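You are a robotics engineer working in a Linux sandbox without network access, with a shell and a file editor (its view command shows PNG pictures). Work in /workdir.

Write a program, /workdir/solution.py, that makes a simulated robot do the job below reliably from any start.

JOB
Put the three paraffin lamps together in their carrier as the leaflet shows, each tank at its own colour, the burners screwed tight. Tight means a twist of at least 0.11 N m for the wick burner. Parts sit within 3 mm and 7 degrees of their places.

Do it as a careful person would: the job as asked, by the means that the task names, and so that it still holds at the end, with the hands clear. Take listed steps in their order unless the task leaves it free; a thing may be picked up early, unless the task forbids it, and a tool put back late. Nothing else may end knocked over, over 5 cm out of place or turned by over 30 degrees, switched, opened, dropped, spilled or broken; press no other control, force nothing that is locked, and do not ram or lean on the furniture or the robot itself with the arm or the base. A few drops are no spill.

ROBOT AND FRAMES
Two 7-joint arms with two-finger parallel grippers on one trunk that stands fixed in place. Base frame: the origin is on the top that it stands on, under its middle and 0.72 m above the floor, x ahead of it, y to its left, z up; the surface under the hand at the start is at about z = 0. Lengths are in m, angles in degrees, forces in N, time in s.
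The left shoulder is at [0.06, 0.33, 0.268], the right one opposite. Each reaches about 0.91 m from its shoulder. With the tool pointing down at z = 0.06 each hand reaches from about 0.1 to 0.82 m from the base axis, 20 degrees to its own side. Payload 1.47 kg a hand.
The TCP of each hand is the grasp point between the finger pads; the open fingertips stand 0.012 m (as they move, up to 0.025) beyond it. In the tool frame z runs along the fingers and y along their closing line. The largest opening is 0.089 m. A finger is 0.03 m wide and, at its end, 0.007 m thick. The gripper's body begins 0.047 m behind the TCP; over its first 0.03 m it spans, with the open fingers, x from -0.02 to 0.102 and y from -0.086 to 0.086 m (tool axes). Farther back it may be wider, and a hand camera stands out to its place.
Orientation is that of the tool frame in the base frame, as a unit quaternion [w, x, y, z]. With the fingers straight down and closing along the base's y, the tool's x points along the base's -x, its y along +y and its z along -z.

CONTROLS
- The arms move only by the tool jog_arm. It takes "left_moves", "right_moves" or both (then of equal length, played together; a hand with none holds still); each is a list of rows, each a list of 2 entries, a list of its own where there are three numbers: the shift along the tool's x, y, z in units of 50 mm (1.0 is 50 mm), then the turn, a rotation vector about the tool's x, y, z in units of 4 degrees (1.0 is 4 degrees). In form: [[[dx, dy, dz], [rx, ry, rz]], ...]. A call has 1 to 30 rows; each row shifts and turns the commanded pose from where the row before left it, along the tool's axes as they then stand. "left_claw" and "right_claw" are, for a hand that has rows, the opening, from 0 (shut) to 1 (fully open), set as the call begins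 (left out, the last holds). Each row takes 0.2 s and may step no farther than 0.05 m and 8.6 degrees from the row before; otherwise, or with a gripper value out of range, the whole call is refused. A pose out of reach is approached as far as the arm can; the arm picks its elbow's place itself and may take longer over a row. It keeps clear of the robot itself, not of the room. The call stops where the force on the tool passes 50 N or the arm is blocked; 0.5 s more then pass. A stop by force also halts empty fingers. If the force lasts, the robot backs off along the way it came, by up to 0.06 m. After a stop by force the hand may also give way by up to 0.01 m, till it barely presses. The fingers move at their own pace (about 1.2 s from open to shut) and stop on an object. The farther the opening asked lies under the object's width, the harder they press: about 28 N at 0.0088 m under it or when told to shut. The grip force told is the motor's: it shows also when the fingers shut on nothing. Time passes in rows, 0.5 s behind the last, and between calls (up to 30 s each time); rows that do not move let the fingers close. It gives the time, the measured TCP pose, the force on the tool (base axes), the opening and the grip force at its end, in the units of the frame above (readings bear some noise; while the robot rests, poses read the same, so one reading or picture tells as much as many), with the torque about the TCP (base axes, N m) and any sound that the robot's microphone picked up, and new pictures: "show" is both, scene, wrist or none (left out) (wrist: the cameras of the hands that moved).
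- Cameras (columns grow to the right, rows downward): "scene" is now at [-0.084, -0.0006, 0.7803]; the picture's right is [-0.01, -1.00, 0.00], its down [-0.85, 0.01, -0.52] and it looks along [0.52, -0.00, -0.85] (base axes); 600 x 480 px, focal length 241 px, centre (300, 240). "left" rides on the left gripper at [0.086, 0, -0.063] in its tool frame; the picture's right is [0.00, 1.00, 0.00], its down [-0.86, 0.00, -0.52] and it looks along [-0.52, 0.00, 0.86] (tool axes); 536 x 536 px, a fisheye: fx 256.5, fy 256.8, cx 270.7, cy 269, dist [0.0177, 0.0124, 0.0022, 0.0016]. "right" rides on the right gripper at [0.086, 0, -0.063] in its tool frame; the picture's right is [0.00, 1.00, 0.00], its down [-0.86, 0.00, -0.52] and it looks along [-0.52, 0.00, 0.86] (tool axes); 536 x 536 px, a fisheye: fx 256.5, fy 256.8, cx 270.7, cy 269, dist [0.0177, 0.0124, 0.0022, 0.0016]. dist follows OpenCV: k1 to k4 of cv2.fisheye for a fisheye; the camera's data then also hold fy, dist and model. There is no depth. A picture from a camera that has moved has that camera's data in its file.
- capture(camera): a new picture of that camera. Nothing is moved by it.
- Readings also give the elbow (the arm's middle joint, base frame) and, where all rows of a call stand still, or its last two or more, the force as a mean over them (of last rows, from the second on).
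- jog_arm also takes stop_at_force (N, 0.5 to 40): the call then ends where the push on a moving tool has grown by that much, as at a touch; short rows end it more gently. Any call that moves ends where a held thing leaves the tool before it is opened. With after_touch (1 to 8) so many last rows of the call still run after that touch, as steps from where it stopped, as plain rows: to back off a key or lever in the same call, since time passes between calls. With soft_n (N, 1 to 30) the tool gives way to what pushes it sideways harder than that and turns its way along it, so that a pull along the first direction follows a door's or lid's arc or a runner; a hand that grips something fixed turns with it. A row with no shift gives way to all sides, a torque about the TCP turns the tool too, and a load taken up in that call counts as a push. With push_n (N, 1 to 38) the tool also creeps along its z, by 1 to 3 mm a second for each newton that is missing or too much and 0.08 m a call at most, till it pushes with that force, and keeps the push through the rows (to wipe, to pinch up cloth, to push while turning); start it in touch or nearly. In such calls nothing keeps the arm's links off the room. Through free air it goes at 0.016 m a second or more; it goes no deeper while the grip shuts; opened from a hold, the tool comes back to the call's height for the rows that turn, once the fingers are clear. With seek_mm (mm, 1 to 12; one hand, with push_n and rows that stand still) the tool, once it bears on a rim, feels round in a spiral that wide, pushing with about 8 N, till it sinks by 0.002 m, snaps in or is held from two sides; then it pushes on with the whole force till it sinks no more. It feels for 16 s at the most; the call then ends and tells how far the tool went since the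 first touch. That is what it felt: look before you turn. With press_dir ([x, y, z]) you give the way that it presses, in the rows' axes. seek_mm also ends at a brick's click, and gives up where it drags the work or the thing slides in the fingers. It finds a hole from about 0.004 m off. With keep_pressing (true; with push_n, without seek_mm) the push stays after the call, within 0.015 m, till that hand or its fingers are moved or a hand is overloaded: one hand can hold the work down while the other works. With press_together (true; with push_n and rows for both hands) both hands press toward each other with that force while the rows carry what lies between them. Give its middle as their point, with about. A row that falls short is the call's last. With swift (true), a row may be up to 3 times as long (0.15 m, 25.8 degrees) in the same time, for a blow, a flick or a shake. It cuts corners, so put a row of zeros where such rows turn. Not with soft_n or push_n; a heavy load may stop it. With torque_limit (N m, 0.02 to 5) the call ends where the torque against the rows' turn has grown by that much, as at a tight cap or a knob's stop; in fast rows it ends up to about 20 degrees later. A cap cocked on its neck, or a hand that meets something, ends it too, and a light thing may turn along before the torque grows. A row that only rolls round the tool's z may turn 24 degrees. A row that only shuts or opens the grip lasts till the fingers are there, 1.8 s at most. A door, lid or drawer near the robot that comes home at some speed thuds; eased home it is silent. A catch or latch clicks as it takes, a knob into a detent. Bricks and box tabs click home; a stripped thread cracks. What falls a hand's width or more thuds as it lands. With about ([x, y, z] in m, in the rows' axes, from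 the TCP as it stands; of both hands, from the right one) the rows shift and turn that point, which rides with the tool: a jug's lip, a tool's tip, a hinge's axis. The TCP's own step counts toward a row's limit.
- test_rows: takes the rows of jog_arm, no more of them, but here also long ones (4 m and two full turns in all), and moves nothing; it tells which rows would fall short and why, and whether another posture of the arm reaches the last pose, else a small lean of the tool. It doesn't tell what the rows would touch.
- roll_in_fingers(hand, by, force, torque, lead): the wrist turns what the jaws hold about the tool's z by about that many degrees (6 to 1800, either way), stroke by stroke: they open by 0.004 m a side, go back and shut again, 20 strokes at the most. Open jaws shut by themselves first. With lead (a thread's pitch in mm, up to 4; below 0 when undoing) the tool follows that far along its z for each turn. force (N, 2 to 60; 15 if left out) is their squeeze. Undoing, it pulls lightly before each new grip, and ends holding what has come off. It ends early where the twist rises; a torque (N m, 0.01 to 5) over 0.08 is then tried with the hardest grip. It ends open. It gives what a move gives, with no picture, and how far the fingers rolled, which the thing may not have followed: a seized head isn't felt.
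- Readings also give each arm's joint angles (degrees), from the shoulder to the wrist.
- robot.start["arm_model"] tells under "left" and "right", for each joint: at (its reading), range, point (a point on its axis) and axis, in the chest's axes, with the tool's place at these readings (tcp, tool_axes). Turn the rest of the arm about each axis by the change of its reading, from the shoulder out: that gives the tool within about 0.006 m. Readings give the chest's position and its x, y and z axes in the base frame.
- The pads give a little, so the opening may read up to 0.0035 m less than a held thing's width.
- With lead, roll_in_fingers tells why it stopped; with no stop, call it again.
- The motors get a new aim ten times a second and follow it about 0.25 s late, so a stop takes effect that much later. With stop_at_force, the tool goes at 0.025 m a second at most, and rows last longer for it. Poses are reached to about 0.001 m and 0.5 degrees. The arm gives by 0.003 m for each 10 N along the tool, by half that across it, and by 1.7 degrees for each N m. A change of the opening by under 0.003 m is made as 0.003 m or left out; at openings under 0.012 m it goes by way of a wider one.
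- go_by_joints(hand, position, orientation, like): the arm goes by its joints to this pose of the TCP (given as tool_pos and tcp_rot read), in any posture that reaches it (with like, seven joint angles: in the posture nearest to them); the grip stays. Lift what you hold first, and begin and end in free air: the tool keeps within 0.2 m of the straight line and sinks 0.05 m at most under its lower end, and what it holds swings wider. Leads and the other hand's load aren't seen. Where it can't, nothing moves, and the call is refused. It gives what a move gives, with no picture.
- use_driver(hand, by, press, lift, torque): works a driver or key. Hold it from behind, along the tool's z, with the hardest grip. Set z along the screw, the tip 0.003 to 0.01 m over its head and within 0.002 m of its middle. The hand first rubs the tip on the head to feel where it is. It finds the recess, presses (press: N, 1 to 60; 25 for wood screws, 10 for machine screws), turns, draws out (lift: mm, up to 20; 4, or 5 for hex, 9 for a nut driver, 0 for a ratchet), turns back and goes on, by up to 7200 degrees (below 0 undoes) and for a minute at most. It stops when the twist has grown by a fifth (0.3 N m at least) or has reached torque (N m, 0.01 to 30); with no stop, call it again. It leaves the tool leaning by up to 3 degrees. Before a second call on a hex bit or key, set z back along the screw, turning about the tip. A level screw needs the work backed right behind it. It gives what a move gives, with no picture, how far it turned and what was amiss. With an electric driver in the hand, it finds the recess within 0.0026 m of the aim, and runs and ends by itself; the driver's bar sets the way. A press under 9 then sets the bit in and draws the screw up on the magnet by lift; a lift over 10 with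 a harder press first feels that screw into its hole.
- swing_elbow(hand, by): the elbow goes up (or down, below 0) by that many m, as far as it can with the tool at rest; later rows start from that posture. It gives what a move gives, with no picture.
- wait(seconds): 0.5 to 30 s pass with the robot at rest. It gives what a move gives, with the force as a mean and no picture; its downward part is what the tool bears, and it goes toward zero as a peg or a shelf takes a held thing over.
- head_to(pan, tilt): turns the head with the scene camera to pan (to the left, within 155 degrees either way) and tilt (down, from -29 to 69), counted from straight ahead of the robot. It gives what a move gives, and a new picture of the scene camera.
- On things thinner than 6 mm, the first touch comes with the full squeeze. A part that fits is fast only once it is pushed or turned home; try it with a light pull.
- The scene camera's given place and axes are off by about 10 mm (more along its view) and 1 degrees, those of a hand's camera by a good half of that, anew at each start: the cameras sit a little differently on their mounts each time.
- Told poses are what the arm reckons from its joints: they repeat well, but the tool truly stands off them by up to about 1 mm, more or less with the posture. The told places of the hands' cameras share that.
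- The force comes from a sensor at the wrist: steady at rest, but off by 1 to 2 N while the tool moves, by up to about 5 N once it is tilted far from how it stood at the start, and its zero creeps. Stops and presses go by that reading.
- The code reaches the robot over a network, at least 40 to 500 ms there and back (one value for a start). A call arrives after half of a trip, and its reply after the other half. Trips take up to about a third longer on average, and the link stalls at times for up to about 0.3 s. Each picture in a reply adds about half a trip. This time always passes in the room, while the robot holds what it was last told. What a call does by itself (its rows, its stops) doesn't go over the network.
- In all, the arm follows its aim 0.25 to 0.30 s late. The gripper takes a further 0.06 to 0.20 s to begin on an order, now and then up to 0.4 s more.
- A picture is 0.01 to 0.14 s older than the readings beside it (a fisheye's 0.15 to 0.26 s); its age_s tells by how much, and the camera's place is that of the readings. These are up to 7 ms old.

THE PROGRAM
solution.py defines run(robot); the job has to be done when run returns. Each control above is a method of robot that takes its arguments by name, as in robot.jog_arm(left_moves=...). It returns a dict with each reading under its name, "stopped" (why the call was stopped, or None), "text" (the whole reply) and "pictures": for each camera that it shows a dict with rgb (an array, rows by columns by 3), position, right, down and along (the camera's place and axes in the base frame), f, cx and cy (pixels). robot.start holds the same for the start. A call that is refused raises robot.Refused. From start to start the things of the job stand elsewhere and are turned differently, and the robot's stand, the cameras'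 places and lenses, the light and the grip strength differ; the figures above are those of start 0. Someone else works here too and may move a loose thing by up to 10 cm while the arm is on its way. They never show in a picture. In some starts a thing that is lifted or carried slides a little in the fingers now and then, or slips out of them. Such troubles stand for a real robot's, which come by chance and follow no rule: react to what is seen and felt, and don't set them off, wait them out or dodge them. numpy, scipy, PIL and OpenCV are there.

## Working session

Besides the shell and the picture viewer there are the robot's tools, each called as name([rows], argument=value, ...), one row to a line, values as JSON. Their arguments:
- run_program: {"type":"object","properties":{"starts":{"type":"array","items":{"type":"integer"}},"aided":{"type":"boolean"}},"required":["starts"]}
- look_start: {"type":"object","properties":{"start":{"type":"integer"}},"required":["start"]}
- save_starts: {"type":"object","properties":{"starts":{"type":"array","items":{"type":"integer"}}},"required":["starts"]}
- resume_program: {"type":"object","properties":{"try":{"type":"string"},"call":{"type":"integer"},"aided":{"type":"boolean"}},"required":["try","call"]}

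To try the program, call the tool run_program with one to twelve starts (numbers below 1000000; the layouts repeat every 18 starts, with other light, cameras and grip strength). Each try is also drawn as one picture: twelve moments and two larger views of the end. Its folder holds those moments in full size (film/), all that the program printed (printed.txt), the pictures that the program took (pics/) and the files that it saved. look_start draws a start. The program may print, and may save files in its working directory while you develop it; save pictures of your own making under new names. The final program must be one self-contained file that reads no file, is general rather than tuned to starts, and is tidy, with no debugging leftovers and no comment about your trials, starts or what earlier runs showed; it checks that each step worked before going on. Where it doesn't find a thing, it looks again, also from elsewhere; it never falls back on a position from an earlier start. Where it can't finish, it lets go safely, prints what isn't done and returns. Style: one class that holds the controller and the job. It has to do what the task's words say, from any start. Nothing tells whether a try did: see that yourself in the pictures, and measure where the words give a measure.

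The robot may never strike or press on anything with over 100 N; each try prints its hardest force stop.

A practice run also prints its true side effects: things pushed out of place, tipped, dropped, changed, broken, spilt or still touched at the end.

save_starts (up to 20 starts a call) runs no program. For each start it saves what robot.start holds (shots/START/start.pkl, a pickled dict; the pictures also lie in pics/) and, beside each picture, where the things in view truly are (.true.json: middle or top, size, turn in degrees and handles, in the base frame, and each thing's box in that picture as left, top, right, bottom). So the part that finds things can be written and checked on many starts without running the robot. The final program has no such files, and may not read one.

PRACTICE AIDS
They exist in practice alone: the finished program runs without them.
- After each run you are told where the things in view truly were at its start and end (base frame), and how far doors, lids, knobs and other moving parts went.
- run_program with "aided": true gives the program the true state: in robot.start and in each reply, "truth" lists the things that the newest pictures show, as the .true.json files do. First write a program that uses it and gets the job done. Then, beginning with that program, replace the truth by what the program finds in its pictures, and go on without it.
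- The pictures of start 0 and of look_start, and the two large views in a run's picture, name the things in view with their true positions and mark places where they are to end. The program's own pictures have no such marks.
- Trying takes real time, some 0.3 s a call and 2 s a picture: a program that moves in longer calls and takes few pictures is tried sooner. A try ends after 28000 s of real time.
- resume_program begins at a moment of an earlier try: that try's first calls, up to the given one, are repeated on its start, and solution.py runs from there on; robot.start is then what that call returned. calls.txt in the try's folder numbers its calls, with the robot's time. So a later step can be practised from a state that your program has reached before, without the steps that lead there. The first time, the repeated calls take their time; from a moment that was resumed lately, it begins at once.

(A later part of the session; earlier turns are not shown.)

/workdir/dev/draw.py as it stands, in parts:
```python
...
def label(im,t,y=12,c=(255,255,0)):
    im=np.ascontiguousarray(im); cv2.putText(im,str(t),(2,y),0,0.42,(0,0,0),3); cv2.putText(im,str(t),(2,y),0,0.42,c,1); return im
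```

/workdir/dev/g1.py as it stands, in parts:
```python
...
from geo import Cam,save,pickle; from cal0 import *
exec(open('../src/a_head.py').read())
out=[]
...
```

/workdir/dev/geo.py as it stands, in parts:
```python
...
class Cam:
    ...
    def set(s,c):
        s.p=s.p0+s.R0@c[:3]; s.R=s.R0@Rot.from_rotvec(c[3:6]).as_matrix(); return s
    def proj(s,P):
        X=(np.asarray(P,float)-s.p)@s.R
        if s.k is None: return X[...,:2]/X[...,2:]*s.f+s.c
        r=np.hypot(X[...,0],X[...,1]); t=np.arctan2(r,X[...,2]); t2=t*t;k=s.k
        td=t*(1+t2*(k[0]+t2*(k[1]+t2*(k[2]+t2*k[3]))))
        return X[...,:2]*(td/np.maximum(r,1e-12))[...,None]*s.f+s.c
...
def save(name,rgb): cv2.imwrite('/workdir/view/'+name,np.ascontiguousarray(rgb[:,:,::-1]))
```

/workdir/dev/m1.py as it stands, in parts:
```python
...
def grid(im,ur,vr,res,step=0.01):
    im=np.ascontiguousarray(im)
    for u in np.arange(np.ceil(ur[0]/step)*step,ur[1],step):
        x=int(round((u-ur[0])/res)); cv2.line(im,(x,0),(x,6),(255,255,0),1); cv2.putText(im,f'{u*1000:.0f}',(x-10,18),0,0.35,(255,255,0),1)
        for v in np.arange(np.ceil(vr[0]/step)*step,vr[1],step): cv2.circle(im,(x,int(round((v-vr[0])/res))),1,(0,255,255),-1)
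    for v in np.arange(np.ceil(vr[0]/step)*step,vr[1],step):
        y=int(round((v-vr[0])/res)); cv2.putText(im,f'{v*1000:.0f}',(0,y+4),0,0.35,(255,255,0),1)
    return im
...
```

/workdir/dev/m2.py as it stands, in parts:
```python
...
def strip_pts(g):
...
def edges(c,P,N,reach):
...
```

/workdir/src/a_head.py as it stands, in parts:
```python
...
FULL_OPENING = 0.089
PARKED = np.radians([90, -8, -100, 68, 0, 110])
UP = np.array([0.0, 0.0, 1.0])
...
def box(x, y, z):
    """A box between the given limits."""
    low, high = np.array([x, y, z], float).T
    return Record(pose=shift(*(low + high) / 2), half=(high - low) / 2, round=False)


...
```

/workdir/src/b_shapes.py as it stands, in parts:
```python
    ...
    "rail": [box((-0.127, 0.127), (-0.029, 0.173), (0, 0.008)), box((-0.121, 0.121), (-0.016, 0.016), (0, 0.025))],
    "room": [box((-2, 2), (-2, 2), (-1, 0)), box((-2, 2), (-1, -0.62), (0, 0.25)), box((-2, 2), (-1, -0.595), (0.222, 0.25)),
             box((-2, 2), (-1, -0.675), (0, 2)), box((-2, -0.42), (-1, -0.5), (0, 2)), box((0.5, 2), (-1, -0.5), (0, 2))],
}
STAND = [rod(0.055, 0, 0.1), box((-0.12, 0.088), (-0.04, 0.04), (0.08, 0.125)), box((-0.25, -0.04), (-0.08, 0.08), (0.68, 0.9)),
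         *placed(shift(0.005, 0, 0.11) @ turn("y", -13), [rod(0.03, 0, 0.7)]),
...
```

View /workdir/view/a.png

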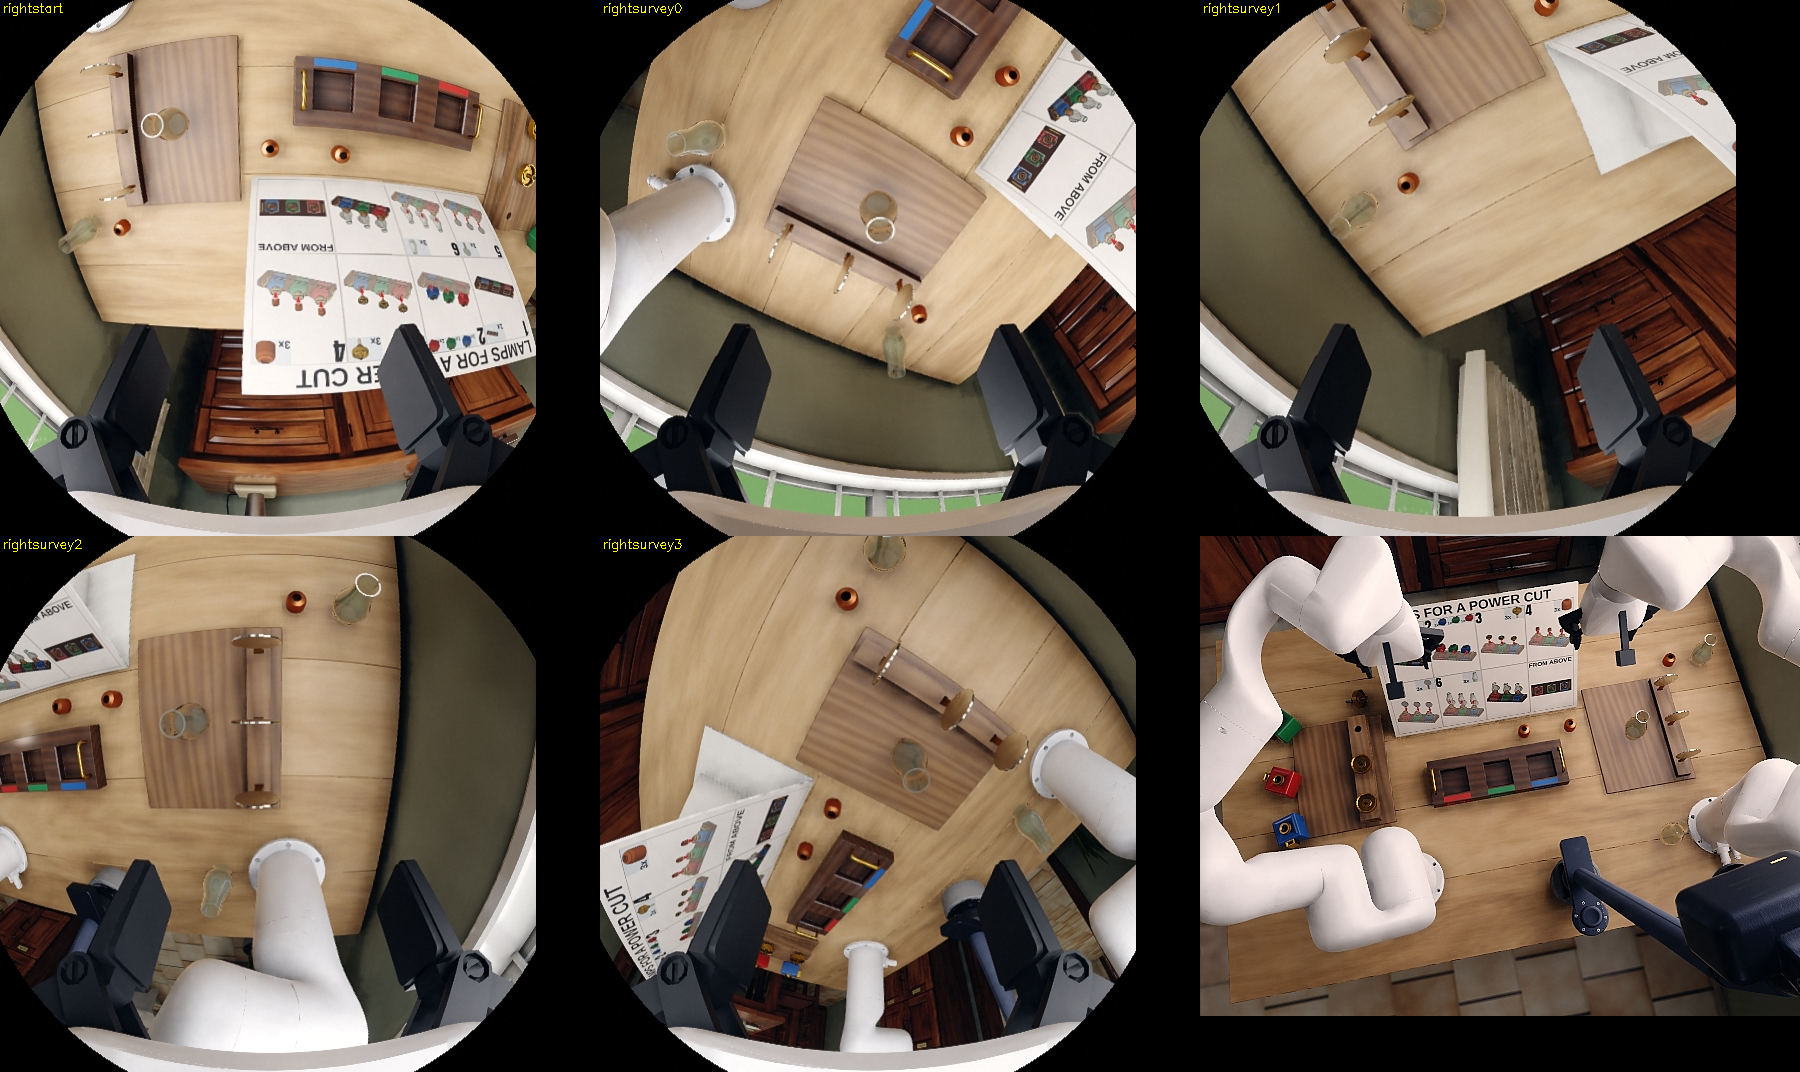

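```bash
cd /workdir; python - <<'EOF'
s=open('src/b_shapes.py').read()
old=s[s.index('    "room"'):s.index('}\nSTAND')]
new='''    "room": [box((-2, 2), (-2, 2), (-1, 0)), box((-2, 2), (-1, -0.62), (0, 0.25)), box((-2, 2), (-1, -0.595), (0.222, 0.25)),
             box((-2, 2), (-1, -0.635), (0, 0.6)), box((-2, 2), (-1, -0.665), (0, 2)),
             box((-2, -0.42), (-1, -0.5), (0, 2)), box((0.5, 2), (-1, -0.5), (0, 2))],
'''
open('src/b_shapes.py','w').write(s.replace(old,new))
s=open('src/a_head.py').read()
open('src/a_head.py','w').write(s.replace("[90, -8, -100, 68, 0, 110]","[90, -8, -88, 68, 0, 110]"))
EOF
cat dev/t_collect.py; cat dev/m2.py dev/m3.py; cat > dev/data.py <<'EOF'
import sys; sys.path.insert(0,'/workdir/dev')
from draw import *
STARTS=[19,20,21,23,24,26,27,28,30,31,33,35]
def load(n):
    D=pickle.load(open(f'/workdir/runs/011_start{n}/data.pkl','rb'))
    for s in D['shots']: s['pic']['rgb']=cv2.imdecode(s['pic'].pop('png'),1)
    return D
EOF
python - <<'EOF'
import sys; sys.path.insert(0,'/workdir/dev')
from data import *
D=load(19)
print([(s['hand'][0],s['tag']) for s in D['shots']])
s=D['shots'][20]; print({k:v for k,v in s['pic'].items() if k!='rgb'}); print(s['truth'][:3]); print(s['reading'].keys())
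EOF
```

```text
KIND={'tank':'tank','burner':'burner','dome':'dome','reflector':'reflector','chimney':'chimney','carrier':'carrier'}
class Collect(Logged):
    def snap(s,hand,tag):
        o=s.command('capture',camera=hand); pic=dict(o['pictures'][hand]); pic['png']=cv2.imencode('.png',pic.pop('rgb'))[1]
        s.shots.append(dict(pic=pic,hand=hand,tag=tag,truth=o.get('truth'),reading={k:v for k,v in s.reading.items() if k not in('pictures','arm_model','truth','text')}))
    def run(s):
        st=s.robot.start; s.shots=[]
        lay=layout_of(st)
        print('layout',lay); tr=true_things(lay)
        for h in HANDS:
            pic=dict(st['pictures'][h]); pic['png']=cv2.imencode('.png',pic.pop('rgb'))[1]
            s.shots.append(dict(pic=pic,hand=h,tag='start',truth=st.get('truth'),reading={k:v for k,v in st.items() if k not in('pictures','arm_model','truth','text')}))
        car=[t for t in tr if 'carrier' in t['name']][0]['centre']; C=shift(car[0],car[1])
        SHAPES['blob']=[rod(0.035,0,0.06)]; SHAPES['big']=[rod(0.055,0,0.05)]
        s.things=[Record(kind='room',pose=C),Record(kind='carrier',pose=C),Record(kind='leaflet',pose=C@shift(0.13,0)),Record(kind='rail',pose=C@shift(0.039,-0.402)),Record(kind='rack',pose=C@shift(0.04,0.29))]
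        parts=[]; extra=[]
        for t in tr:
            k=[v for n,v in KIND.items() if n in t['name']]
            if not k or k[0]=='carrier' or 'board' in t['name']: continue
            k=k[0]; x,y,z=t['centre']; up=t['tilt']<30 and k in('chimney','reflector','dome')
            s.things.append(Record(kind=k if up else 'big' if k=='chimney' else 'blob',pose=shift(x,y,max(0,t['foot_top_z'][0])),name=k,top=t['foot_top_z'][1])); parts.append(s.things[-1])
        for h in HANDS:
            T=s.tool(h)
            if T[2,3]<0.33: s.glide(h,shift(z=0.33-T[2,3])@T,0.04)
        for h in HANDS:
            t0=time.time(); side=1 if h=='left' else -1
            s.park(OTHER[h])
            for i,(yaws,pitch,at) in enumerate([((0,),0,(0.02,0,0.13)),((70,90,110),0,(0,0.0,0.11)),((-70,-90,-110),0,(0,0.0,0.11)),((150,180,-150),0,(0.04,0,0.10)),((0,20,-20),15,(0.03,0,0.27))]):
                r=s.go_to_best(h,[C@shift(-0.043,0,0.028)@turn('z',y)@DOWNWARD@turn('y',pitch)@shift(*-np.array(at)) for y in yaws],margin=0.02)
                if r is None: print('no cal',i)
                else: s.snap(h,f'cal{i}')
            for i,(x,y,yaws) in enumerate([(0.02,0.30,(60,90,120)),(0.25,0.38,(-30,0,30)),(-0.02,0.42,(150,180,210)),(0.1,0.33,(-60,-90,-120))]):
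                r=s.go_to_best(h,[C@shift(x,side*y,0.29)@turn('z',side*yaw)@DOWNWARD@turn('y',p) for yaw in yaws for p in(0,12)],margin=0.02)
                if r is None: print('no survey',i)
                else: s.snap(h,f'survey{i}')
            for n,p in enumerate(parts):
                if (p.pose[1,3]>C[1,3])!=(h=='left') and abs(p.pose[1,3]-C[1,3])>0.1 or abs(p.pose[1,3]-C[1,3])<=0.1 and (p.name in('tank','burner'))!=(h=='left'): continue
                if p.name=='reflector' and abs(p.pose[0,3]-C[0,3]-0.039)>0.04: continue
                used=[]
                for j in range(2):
                    cand=[(y,pt) for y in range(0,360,30) for pt in(0,20,-20) if all(60<=abs((y-u+180)%360-180)<=130 for u in used)]
                    r=s.go_to_best(h,[shift(*p.pose[:2,3],p.top)@turn('z',y)@DOWNWARD@turn('y',pt)@shift(-0.01,0,-0.07) for y,pt in cand],[abs(pt)/10 for y,pt in cand])
                    if r is None: s.note('no view',p.name,p.pose[:3,3]); continue
                    used.append(cand[r][0]); s.snap(h,f'{p.name}{n}')
                    for t in s.shots[-1]['truth']:
                        if any(k in t['name'] for k in('tank','wick','dome','glass')) and min(np.hypot(*(q.pose[:2,3]-t['centre'][:2])) for q in parts+extra)>0.008:
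                            print('moved',t['name'],t['centre'],t['yaw'],t['tilt'],'at call',s.ncall,s.shots[-1]['tag']); parts2=Record(kind='blob' if 'glass' not in t['name'] else 'chimney',pose=shift(*t['centre'][:2]),name='x',top=0); s.things.append(parts2); extra.append(parts2)
        s.summary()
        pickle.dump(dict(layout=lay,shots=s.shots,start={k:v for k,v in st.items() if k!='pictures'}),open('data.pkl','wb'))
def run(robot): Collect(robot).run()
from m1 import *
from scipy.ndimage import map_coordinates
def strip_pts(g):
    # g: x,y,yaw,z,pitch,halfw,v0,v1 ; returns points and outward normals
    x,y,yaw,z,pitch,hw,v0,v1=g
    P=[];N=[]
    for k in(-1,0,1):
        for t in np.linspace(-0.85,0.85,12):
            P+=[[-v0,k*pitch+t*hw],[-v1,k*pitch+t*hw]];N+=[[1,0],[-1,0]]
        for t in np.linspace(0.3,0.7,4):
            for sgn in(-1,1): P.append([-(v0+t*(v1-v0)),k*pitch+sgn*hw]);N.append([0,sgn])
    c,s=np.cos(yaw),np.sin(yaw);M=np.array([[c,-s],[s,c]])
    P=np.array(P)@M.T+[x,y];N=np.array(N)@M.T
    return np.c_[P,np.full(len(P),z)],np.c_[N,np.zeros(len(N))]
def edges(c,P,N,reach):
    uv=c.proj(P);T=np.cross(N,[0,0,1]);t=c.proj(P+T*1e-4)-uv;t/=np.linalg.norm(t,axis=1)[:,None]
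    n=np.c_[-t[:,1],t[:,0]];n*=np.sign(((c.proj(P+N*1e-4)-uv)*n).sum(1))[:,None]
    s=np.arange(-reach-2,reach+2.01,0.25);S=uv[:,None]+s[None,:,None]*n[:,None]
    im=c.rgb.astype(np.float32)
    pr=np.stack([map_coordinates(im[...,k],[S[...,1],S[...,0]],order=1) for k in range(3)],-1)
    ch=pr-pr.mean(-1,keepdims=True)
    d=np.linalg.norm(ch[:,8:]-ch[:,:-8],axis=-1);ss=s[4:-4]
    i=d.argmax(1);w=np.maximum(d-0.5*d.max(1,keepdims=True),0)*(np.abs(ss[None]-ss[i][:,None])<2)
    off=(w*ss).sum(1)/np.maximum(w.sum(1),1e-6)
    ok=(d.max(1)>20)&(handmask()[np.clip(uv[:,1].astype(int),0,535),np.clip(uv[:,0].astype(int),0,535)]>0)
    return uv+off[:,None]*n,n,ok
if __name__=='__main__':
  for h,C0 in(('left',CL),('right',CR)):
   for src in('cam','tool'):
    D=load(f'/workdir/runs/004_start0/s*_{h}_cal*.pkl');cams=[Cam(d['pic'],C0) for d in D]
    if src=='tool':
        for c,d in zip(cams,D):
            R=q2m(d['last'][h+'_tcp_rot']); p=np.array(d['last'][h+'_tool_pos'])
            c.p0=p+R@[0.0864,0,-0.0632]; c.R0=R@np.array([[0,1,0],[-0.8556,0,-0.5176],[-0.5176,0,0.8556]]).T
    x=np.r_[C0,0.26,0.015,0,0.027,0.097,0.0295,0.0375,0.049]
    for reach in(4,2,2):
        P,N=strip_pts(x[6:]);E=[edges(c.set(x[:6]),P,N,reach) for c in cams]
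        def fun(x,sep=False):
            P,N=strip_pts(x[6:]);r=[(((c.set(x[:6]).proj(P)-e[0])*e[1]).sum(1))[e[2]] for c,e in zip(cams,E)]
            return r if sep else np.concatenate(r)
        x=least_squares(fun,x,loss='cauchy',f_scale=0.5,x_scale=1e-3).x
    print(h,src,(x*1e3).round(2));print([round(float(np.median(np.abs(r))),2) for r in fun(x,True)])
    for c,e in zip(cams,E):
        def f2(d):
            g=x[6:].copy();g[:4]+=d;return (((c.proj(strip_pts(g)[0])-e[0])*e[1]).sum(1))[e[2]]
        r=least_squares(f2,np.zeros(4),loss='cauchy',f_scale=0.5,x_scale=1e-3);print('   ',(r.x*1e3).round(2),np.median(np.abs(r.fun)).round(2))
from m2 import *
def fitcal(pat,C0):
    D=load(pat);cams=[Cam(d['pic'],C0) for d in D]
    G=np.array([0.26,0.015,0,0.0285,0.096,0.029,0.0372,0.0484]);x=np.r_[C0,G[:4]]
    for reach in(4,2,2):
        P,N=strip_pts(np.r_[x[6:],G[4:]]);E=[edges(c.set(x[:6]),P,N,reach) for c in cams]
        def fun(x):
            P,N=strip_pts(np.r_[x[6:],G[4:]]);return np.concatenate([(((c.set(x[:6]).proj(P)-e[0])*e[1]).sum(1))[e[2]] for c,e in zip(cams,E)])
        x=least_squares(fun,x,loss='cauchy',f_scale=0.5,x_scale=1e-3).x
    return x
if __name__=='__main__':
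    a=fitcal('/workdir/runs/004_start0/s*_left_cal*.pkl',CL);b=fitcal('/workdir/runs/004_start0/s*_right_cal*.pkl',CR);print(a*1e3,b*1e3,sep='\n')
    open('cal0.py','w').write(f'import numpy as np\nCL=np.array({a[:6].round(6).tolist()})\nCR=np.array({b[:6].round(6).tolist()})\n')
[('l', 'start'), ('r', 'start'), ('l', 'cal0'), ('l', 'cal1'), ('l', 'cal2'), ('l', 'cal3'), ('l', 'cal4'), ('l', 'survey0'), ('l', 'survey1'), ('l', 'survey2'), ('l', 'survey3'), ('l', 'tank0'), ('l', 'tank0'), ('l', 'tank7'), ('l', 'tank7'), ('l', 'tank8'), ('l', 'tank8'), ('l', 'burner12'), ('l', 'burner12'), ('l', 'burner13'), ('l', 'burner13'), ('l', 'burner14'), ('l', 'burner14'), ('r', 'cal0'), ('r', 'cal1'), ('r', 'cal2'), ('r', 'cal3'), ('r', 'cal4'), ('r', 'survey0'), ('r', 'survey1'), ('r', 'survey2'), ('r', 'survey3'), ('r', 'dome1'), ('r', 'dome1'), ('r', 'dome2'), ('r', 'dome2'), ('r', 'dome3'), ('r', 'dome3'), ('r', 'chimney4'), ('r', 'chimney4'), ('r', 'chimney5'), ('r', 'chimney5'), ('r', 'chimney6'), ('r', 'chimney6'), ('r', 'reflector10'), ('r', 'reflector10')]
{'position': array([0.3032, 0.3588, 0.1948]), 'right': array([ 0.8667,  0.4989, -0.0005]), 'down': array([ 0.4273, -0.7417,  0.5171]), 'along': array([ 0.2576, -0.4483, -0.856 ]), 'f': 256.5, 'cx': 270.7, 'cy': 269.0, 'fy': 256.8, 'dist': array([0.0177, 0.0124, 0.0022, 0.0016]), 'model': 'fisheye', 'age_s': 0.227}
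[{'name': 'lamp carrier', 'centre': [0.31, -0.035, 0.026], 'size': [0.3, 0.1, 0.052], 'yaw': -90.0, 'tilt': 0, 'foot_top_z': [0.0, 0.052]}, {'name': 'red lamp tank', 'centre': [0.491, 0.471, 0.023], 'size': [0.054, 0.064, 0.046], 'yaw': -101.0, 'tilt': 0, 'foot_top_z': [0.0, 0.046]}, {'name': 'flame dome', 'centre': [0.599, -0.293, 0.013], 'size': [0.027, 0.027, 0.025], 'yaw': 150.0, 'tilt': 0, 'foot_top_z': [0.0, 0.025]}]
dict_keys(['stopped', 'clock', 'left_tool_pos', 'left_tcp_rot', 'left_contact_force', 'left_ft_torque', 'left_gripper_width', 'left_finger_force', 'left_joint angles', 'left_elbow', 'right_tool_pos', 'right_tcp_rot', 'right_contact_force', 'right_ft_torque', 'right_gripper_width', 'right_finger_force', 'right_joint angles', 'right_elbow', 'chest position', 'chest axes', 'head pan, tilt'])
```

```bash
cd /workdir; cat dev/m1.py; cat > dev/crops.py <<'EOF'
from data import *
from geo import Cam
import re
kind=sys.argv[1]; size=float(sys.argv[2]); ims=[]
names={'tank':'tank','burner':'wick','dome':'dome','chimney':'glass','reflector':'reflector'}
for n in STARTS:
    D=load(n); k=0
    for s in D['shots']:
        if not s['tag'].startswith(kind): continue
        k+=1
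        if kind!='reflector' and (k+n)%2: continue
        c=Cam(s['pic']); tcp=np.array(s['reading'][s['hand']+'_tool_pos'])
        ts=[t for t in s['truth'] if names[kind] in t['name'] and 'rail' not in t['name'] and 'rack' not in t['name']]
        if not ts: continue
        t=min(ts,key=lambda t:np.linalg.norm(np.array(t['centre'])-tcp)); P=np.array(t['centre'])
        uv=c.proj(P); r=int(size*256/np.linalg.norm(P-c.p))
        im=cv2.getRectSubPix(c.rgb,(2*r,2*r),tuple(uv.astype(float)))
        ims.append(label(cv2.resize(im,(220,220),interpolation=cv2.INTER_CUBIC),f"{n} t{t['tilt']} {2*r}px"))
save('a.png',grid(ims,9))
EOF
cd dev; python crops.py burner 0.05
```

```text
from ba import *
def grid(im,ur,vr,res,step=0.01):
    im=np.ascontiguousarray(im)
    for u in np.arange(np.ceil(ur[0]/step)*step,ur[1],step):
        x=int(round((u-ur[0])/res)); cv2.line(im,(x,0),(x,6),(255,255,0),1); cv2.putText(im,f'{u*1000:.0f}',(x-10,18),0,0.35,(255,255,0),1)
        for v in np.arange(np.ceil(vr[0]/step)*step,vr[1],step): cv2.circle(im,(x,int(round((v-vr[0])/res))),1,(0,255,255),-1)
    for v in np.arange(np.ceil(vr[0]/step)*step,vr[1],step):
        y=int(round((v-vr[0])/res)); cv2.putText(im,f'{v*1000:.0f}',(0,y+4),0,0.35,(255,255,0),1)
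    return im
CL=np.array([-3.359,-3.9919,2.5327,0.1372,4.0153,-0.0935])*1e-3
CR=np.array([5.55,2.8769,-4.0031,9.5298,1.8286,-9.7648])*1e-3
if __name__=='__main__':
    D=load('/workdir/runs/004_start0/s*_left_cal*.pkl')
    out=[]
    for i in (0,1,8,9):
        c=Cam(D[i]['pic'],CL); ur=(-0.16,0.16);vr=(-0.06,0.06)
        out.append(grid(c.plane([0.26,0.015,0.022],[0,-1,0],[-1,0,0],ur,vr,0.0003),ur,vr,0.0003))
    save('a.png',np.vstack(out))
```

View /workdir/view/a.png

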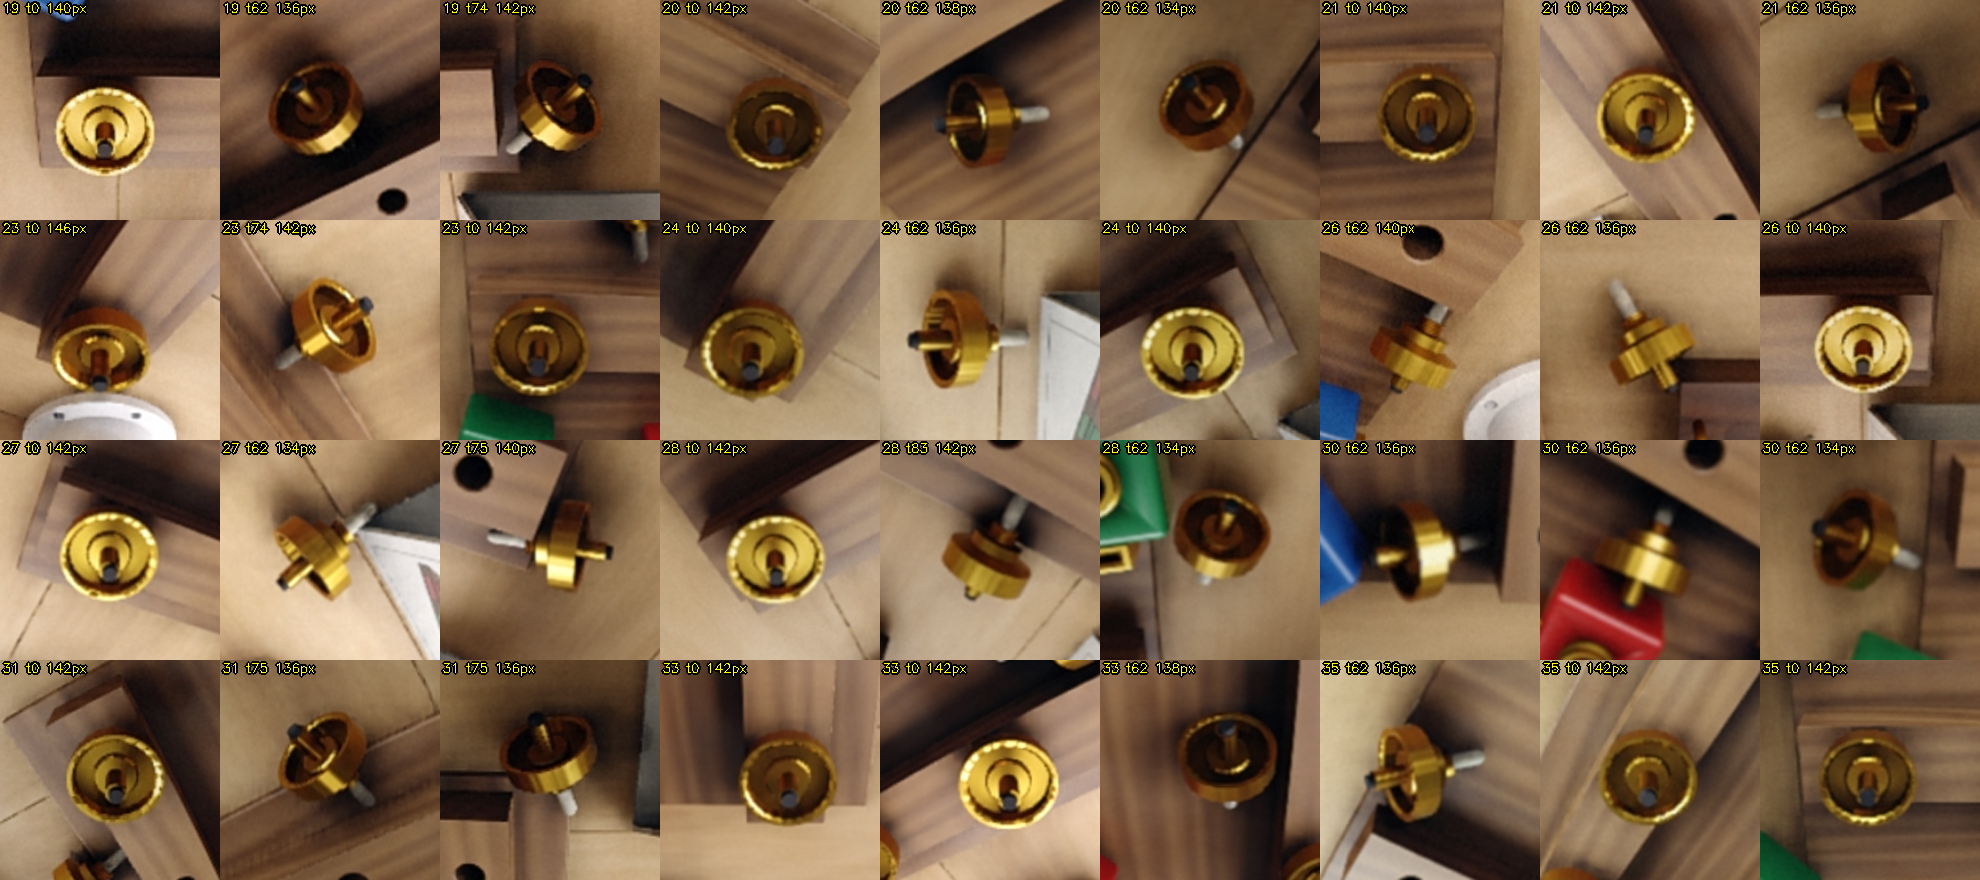

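```bash
cd /workdir/dev; python crops.py chimney 0.06; cp ../view/a.png ../view/b.png; python crops.py dome 0.03; cp ../view/a.png ../view/c.png; python crops.py tank 0.06;  cp ../view/a.png ../view/d.png; python crops.py reflector 0.07; python - <<'EOF'
import cv2,numpy as np
a,c,d=[cv2.imread(f'/workdir/view/{n}.png') for n in 'acd']
cv2.imwrite('/workdir/view/a.png',np.vstack([a[:440],c[:440],d[:440]]))
EOF
```

```text
(no output)
```

View /workdir/view/b.png

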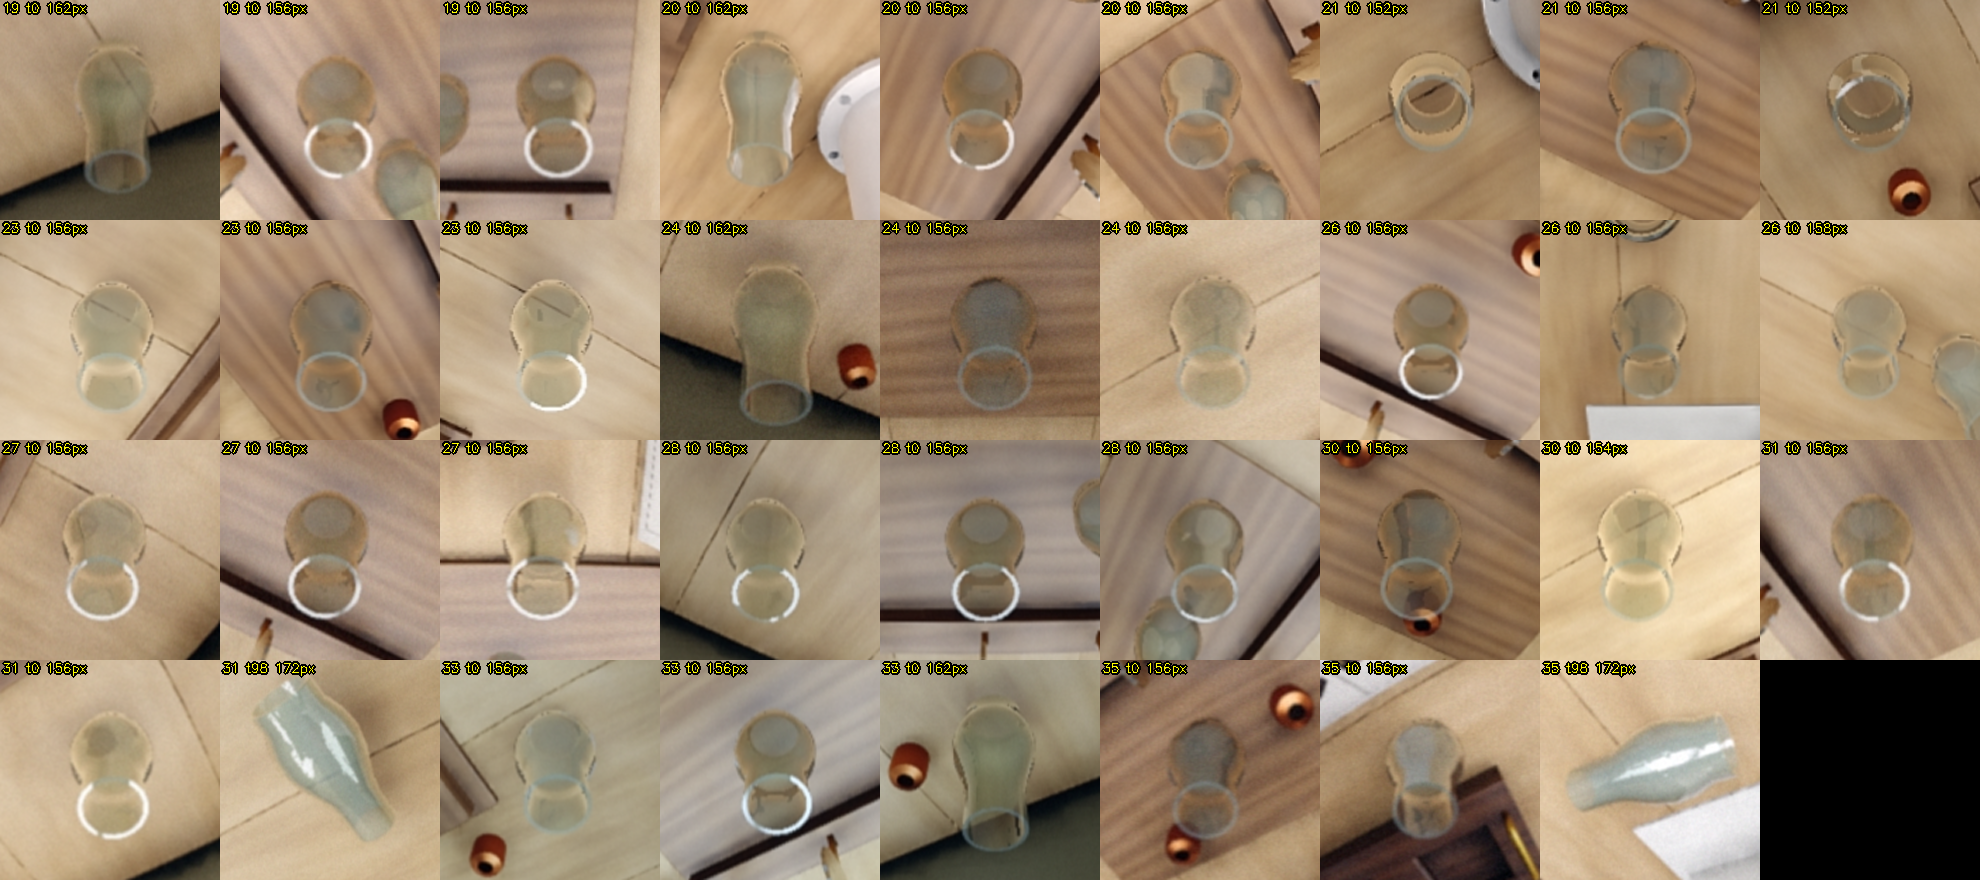

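View /workdir/view/a.png

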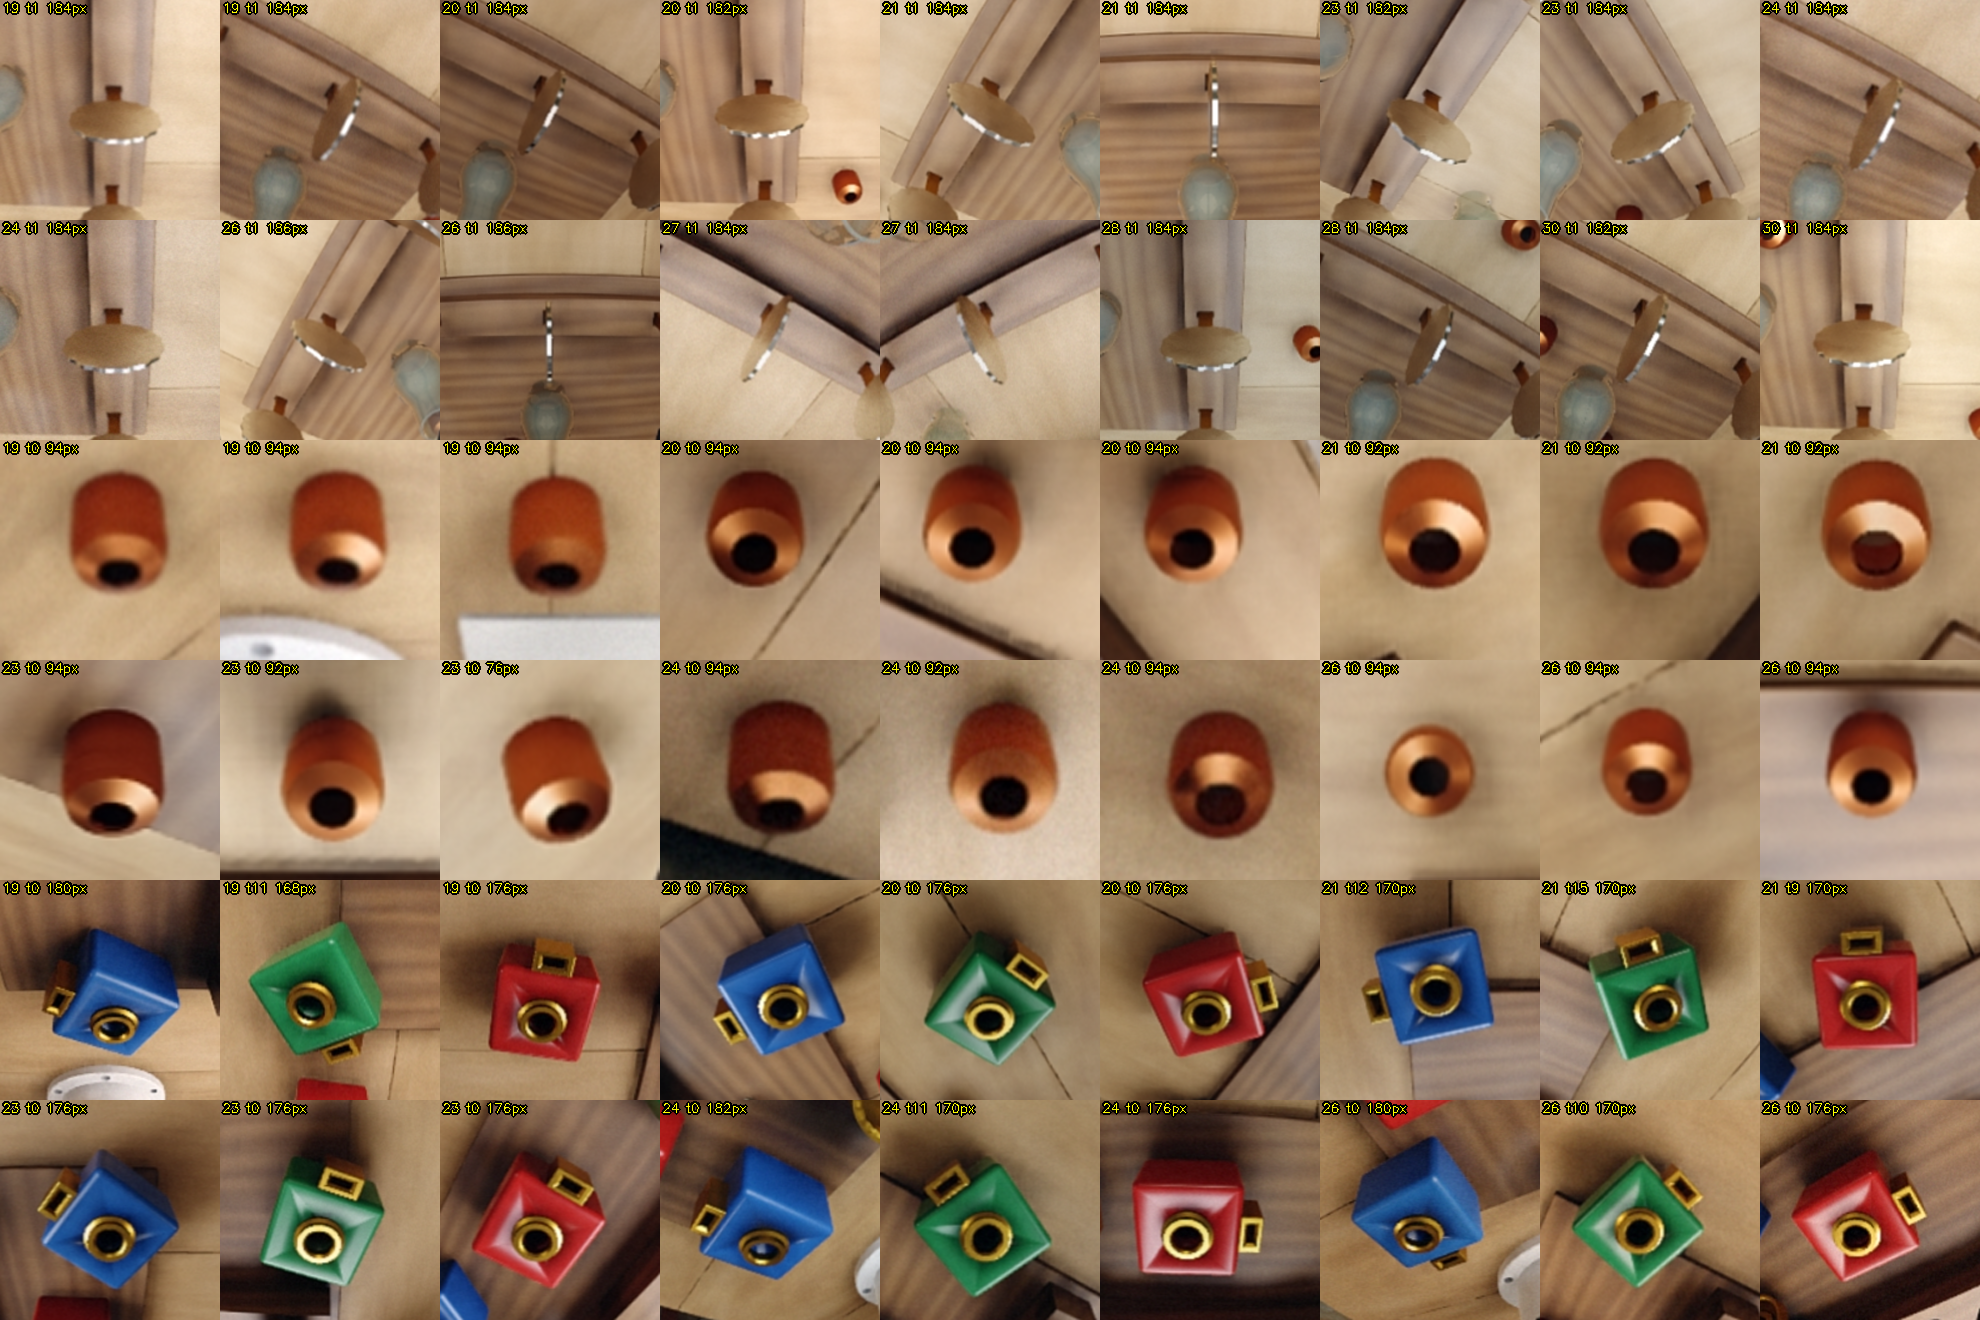

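```bash
cd /workdir/dev; cat > calall.py <<'EOF'
from data import *
from geo import Cam
from m2 import strip_pts, edges
from scipy.optimize import least_squares
out={}
for n in STARTS:
    D=load(n)
    car=[t for s in D['shots'] for t in s['truth'] or [] if t['name']=='lamp carrier'][0]['centre']
    for h in('left','right'):
        cams=[Cam(s['pic']) for s in D['shots'] if s['hand']==h and s['tag'].startswith('cal')]
        G=np.array([car[0],car[1],0,0.0285,0.096,0.029,0.0372,0.0484]);x=np.r_[np.zeros(6),G[:4]]
        for reach in(14,10,6,4,2,2):
            P,N=strip_pts(np.r_[x[6:],G[4:]]);E=[edges(c.set(x[:6]),P,N,reach) for c in cams]
            def fun(x):
                P,N=strip_pts(np.r_[x[6:],G[4:]]);return np.concatenate([(((c.set(x[:6]).proj(P)-e[0])*e[1]).sum(1))[e[2]] for c,e in zip(cams,E)])
            r=least_squares(fun,x,loss='cauchy',f_scale=max(0.5,reach/4),x_scale=1e-3); x=r.x
        print(n,h,len(cams),(x[:6]*1e3).round(1),((x[6:]-G[:4])*1e3).round(2),np.median(np.abs(r.fun)).round(2))
        out[n,h]=x
pickle.dump(out,open('cal.pkl','wb'))
EOF
python calall.py
```

```text
19 left 5 [ 0.5 -3.2 -7.1  5.3 13.5 -5.5] [ 0.6   0.33  8.42 -2.28] 0.15
19 right 5 [-3.9  0.7  0.6  0.1  6.4 -4.5] [ 0.91  1.57 -2.08 -2.88] 0.13
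20 left 5 [ -4.   -1.8 -11.4  -5.5   6.9   6.5] [0.93 0.14 1.59 1.89] 0.15
20 right 5 [ 5.   3.8  0.8 -9.7 -3.9 12.4] [ 0.52 -0.58 -8.27 -1.  ] 0.12
21 left 5 [ 2.5  5.5 -8.1 10.8 -6.7 11.3] [ 0.4  -0.13 -2.58  1.65] 0.11
21 right 5 [ -1.2   1.2  15.4 -15.9  -1.3   4.1] [  1.03  -0.67 -10.05  -1.03] 0.08
23 left 5 [ 3.8 -1.6 -3.6  7.1  4.3 -4.9] [ 0.39  0.58  4.35 -0.3 ] 0.12
23 right 5 [ -0.8  -3.7   4.4  -1.    0.5 -11.5] [0.73 0.5  8.92 0.14] 0.1
24 left 5 [ 4.6 -4.5 -0.9 -1.2 14.4  2.8] [ 0.43 -0.07 -0.8  -0.51] 0.14
24 right 5 [-1.3 -1.4 13.4  5.3 -6.7  6.6] [ 0.8   0.81  4.12 -0.15] 0.14
26 left 5 [  4.2   0.7 -13.7   7.8  -4.5  -5.9] [ 0.58 -0.07  3.17  1.69] 0.13
26 right 5 [  0.7   2.9 -14.9  11.7  -2.8   0.2] [ 0.89  0.45  3.14 -1.05] 0.11
27 left 5 [ -2.4   4.7 -11.4  -4.8  14.3   5.3] [0.01 0.33 5.33 3.41] 0.11
27 right 5 [  0.8   3.4   7.2  12.7   8.1 -14.4] [-1.16  0.75  4.18  0.23] 0.11
28 left 5 [ -5.3  -1.6  -5.6 -14.1  14.9 -10.7] [ 0.14 -0.11 -0.09 -3.44] 0.24
28 right 5 [ 0.9 -3.4  0.7 -4.3  4.9  8.1] [-0.7   0.02 -9.78 -6.24] 0.17
30 left 5 [ -0.5   1.8   2.6   1.4  -1.  -10.9] [ 0.3  -0.3  -0.29  1.05] 0.15
30 right 5 [ 3.4  0.6  6.3 -6.6 12.1 -7.5] [ 1.36 -0.31  2.66  2.1 ] 0.09
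31 left 5 [-1.4  3.6 -7.4  6.  -2.9 -4.7] [ 0.49  0.26 -0.1   0.57] 0.13
31 right 5 [-3.4  2.2  3.7  1.9 12.2 -2.7] [0.69 0.06 5.67 0.75] 0.12
33 left 5 [ -4.7  -0.4  -7.1  -6.7 -19.8   8.5] [  0.2   -1.82 -22.37   1.33] 0.13
33 right 5 [-1.5  2.9  1.9 -3.6 -6.7  3.9] [-0.05  0.26 -2.43 -0.49] 0.11
35 left 5 [-0.4  5.  -9.7  7.6  6.8  1.4] [0.43 0.47 6.8  4.21] 0.12
35 right 5 [  0.8   0.2  -7.3 -10.4   4.7   4.5] [ 0.64  0.56  1.76 -0.02] 0.13
```

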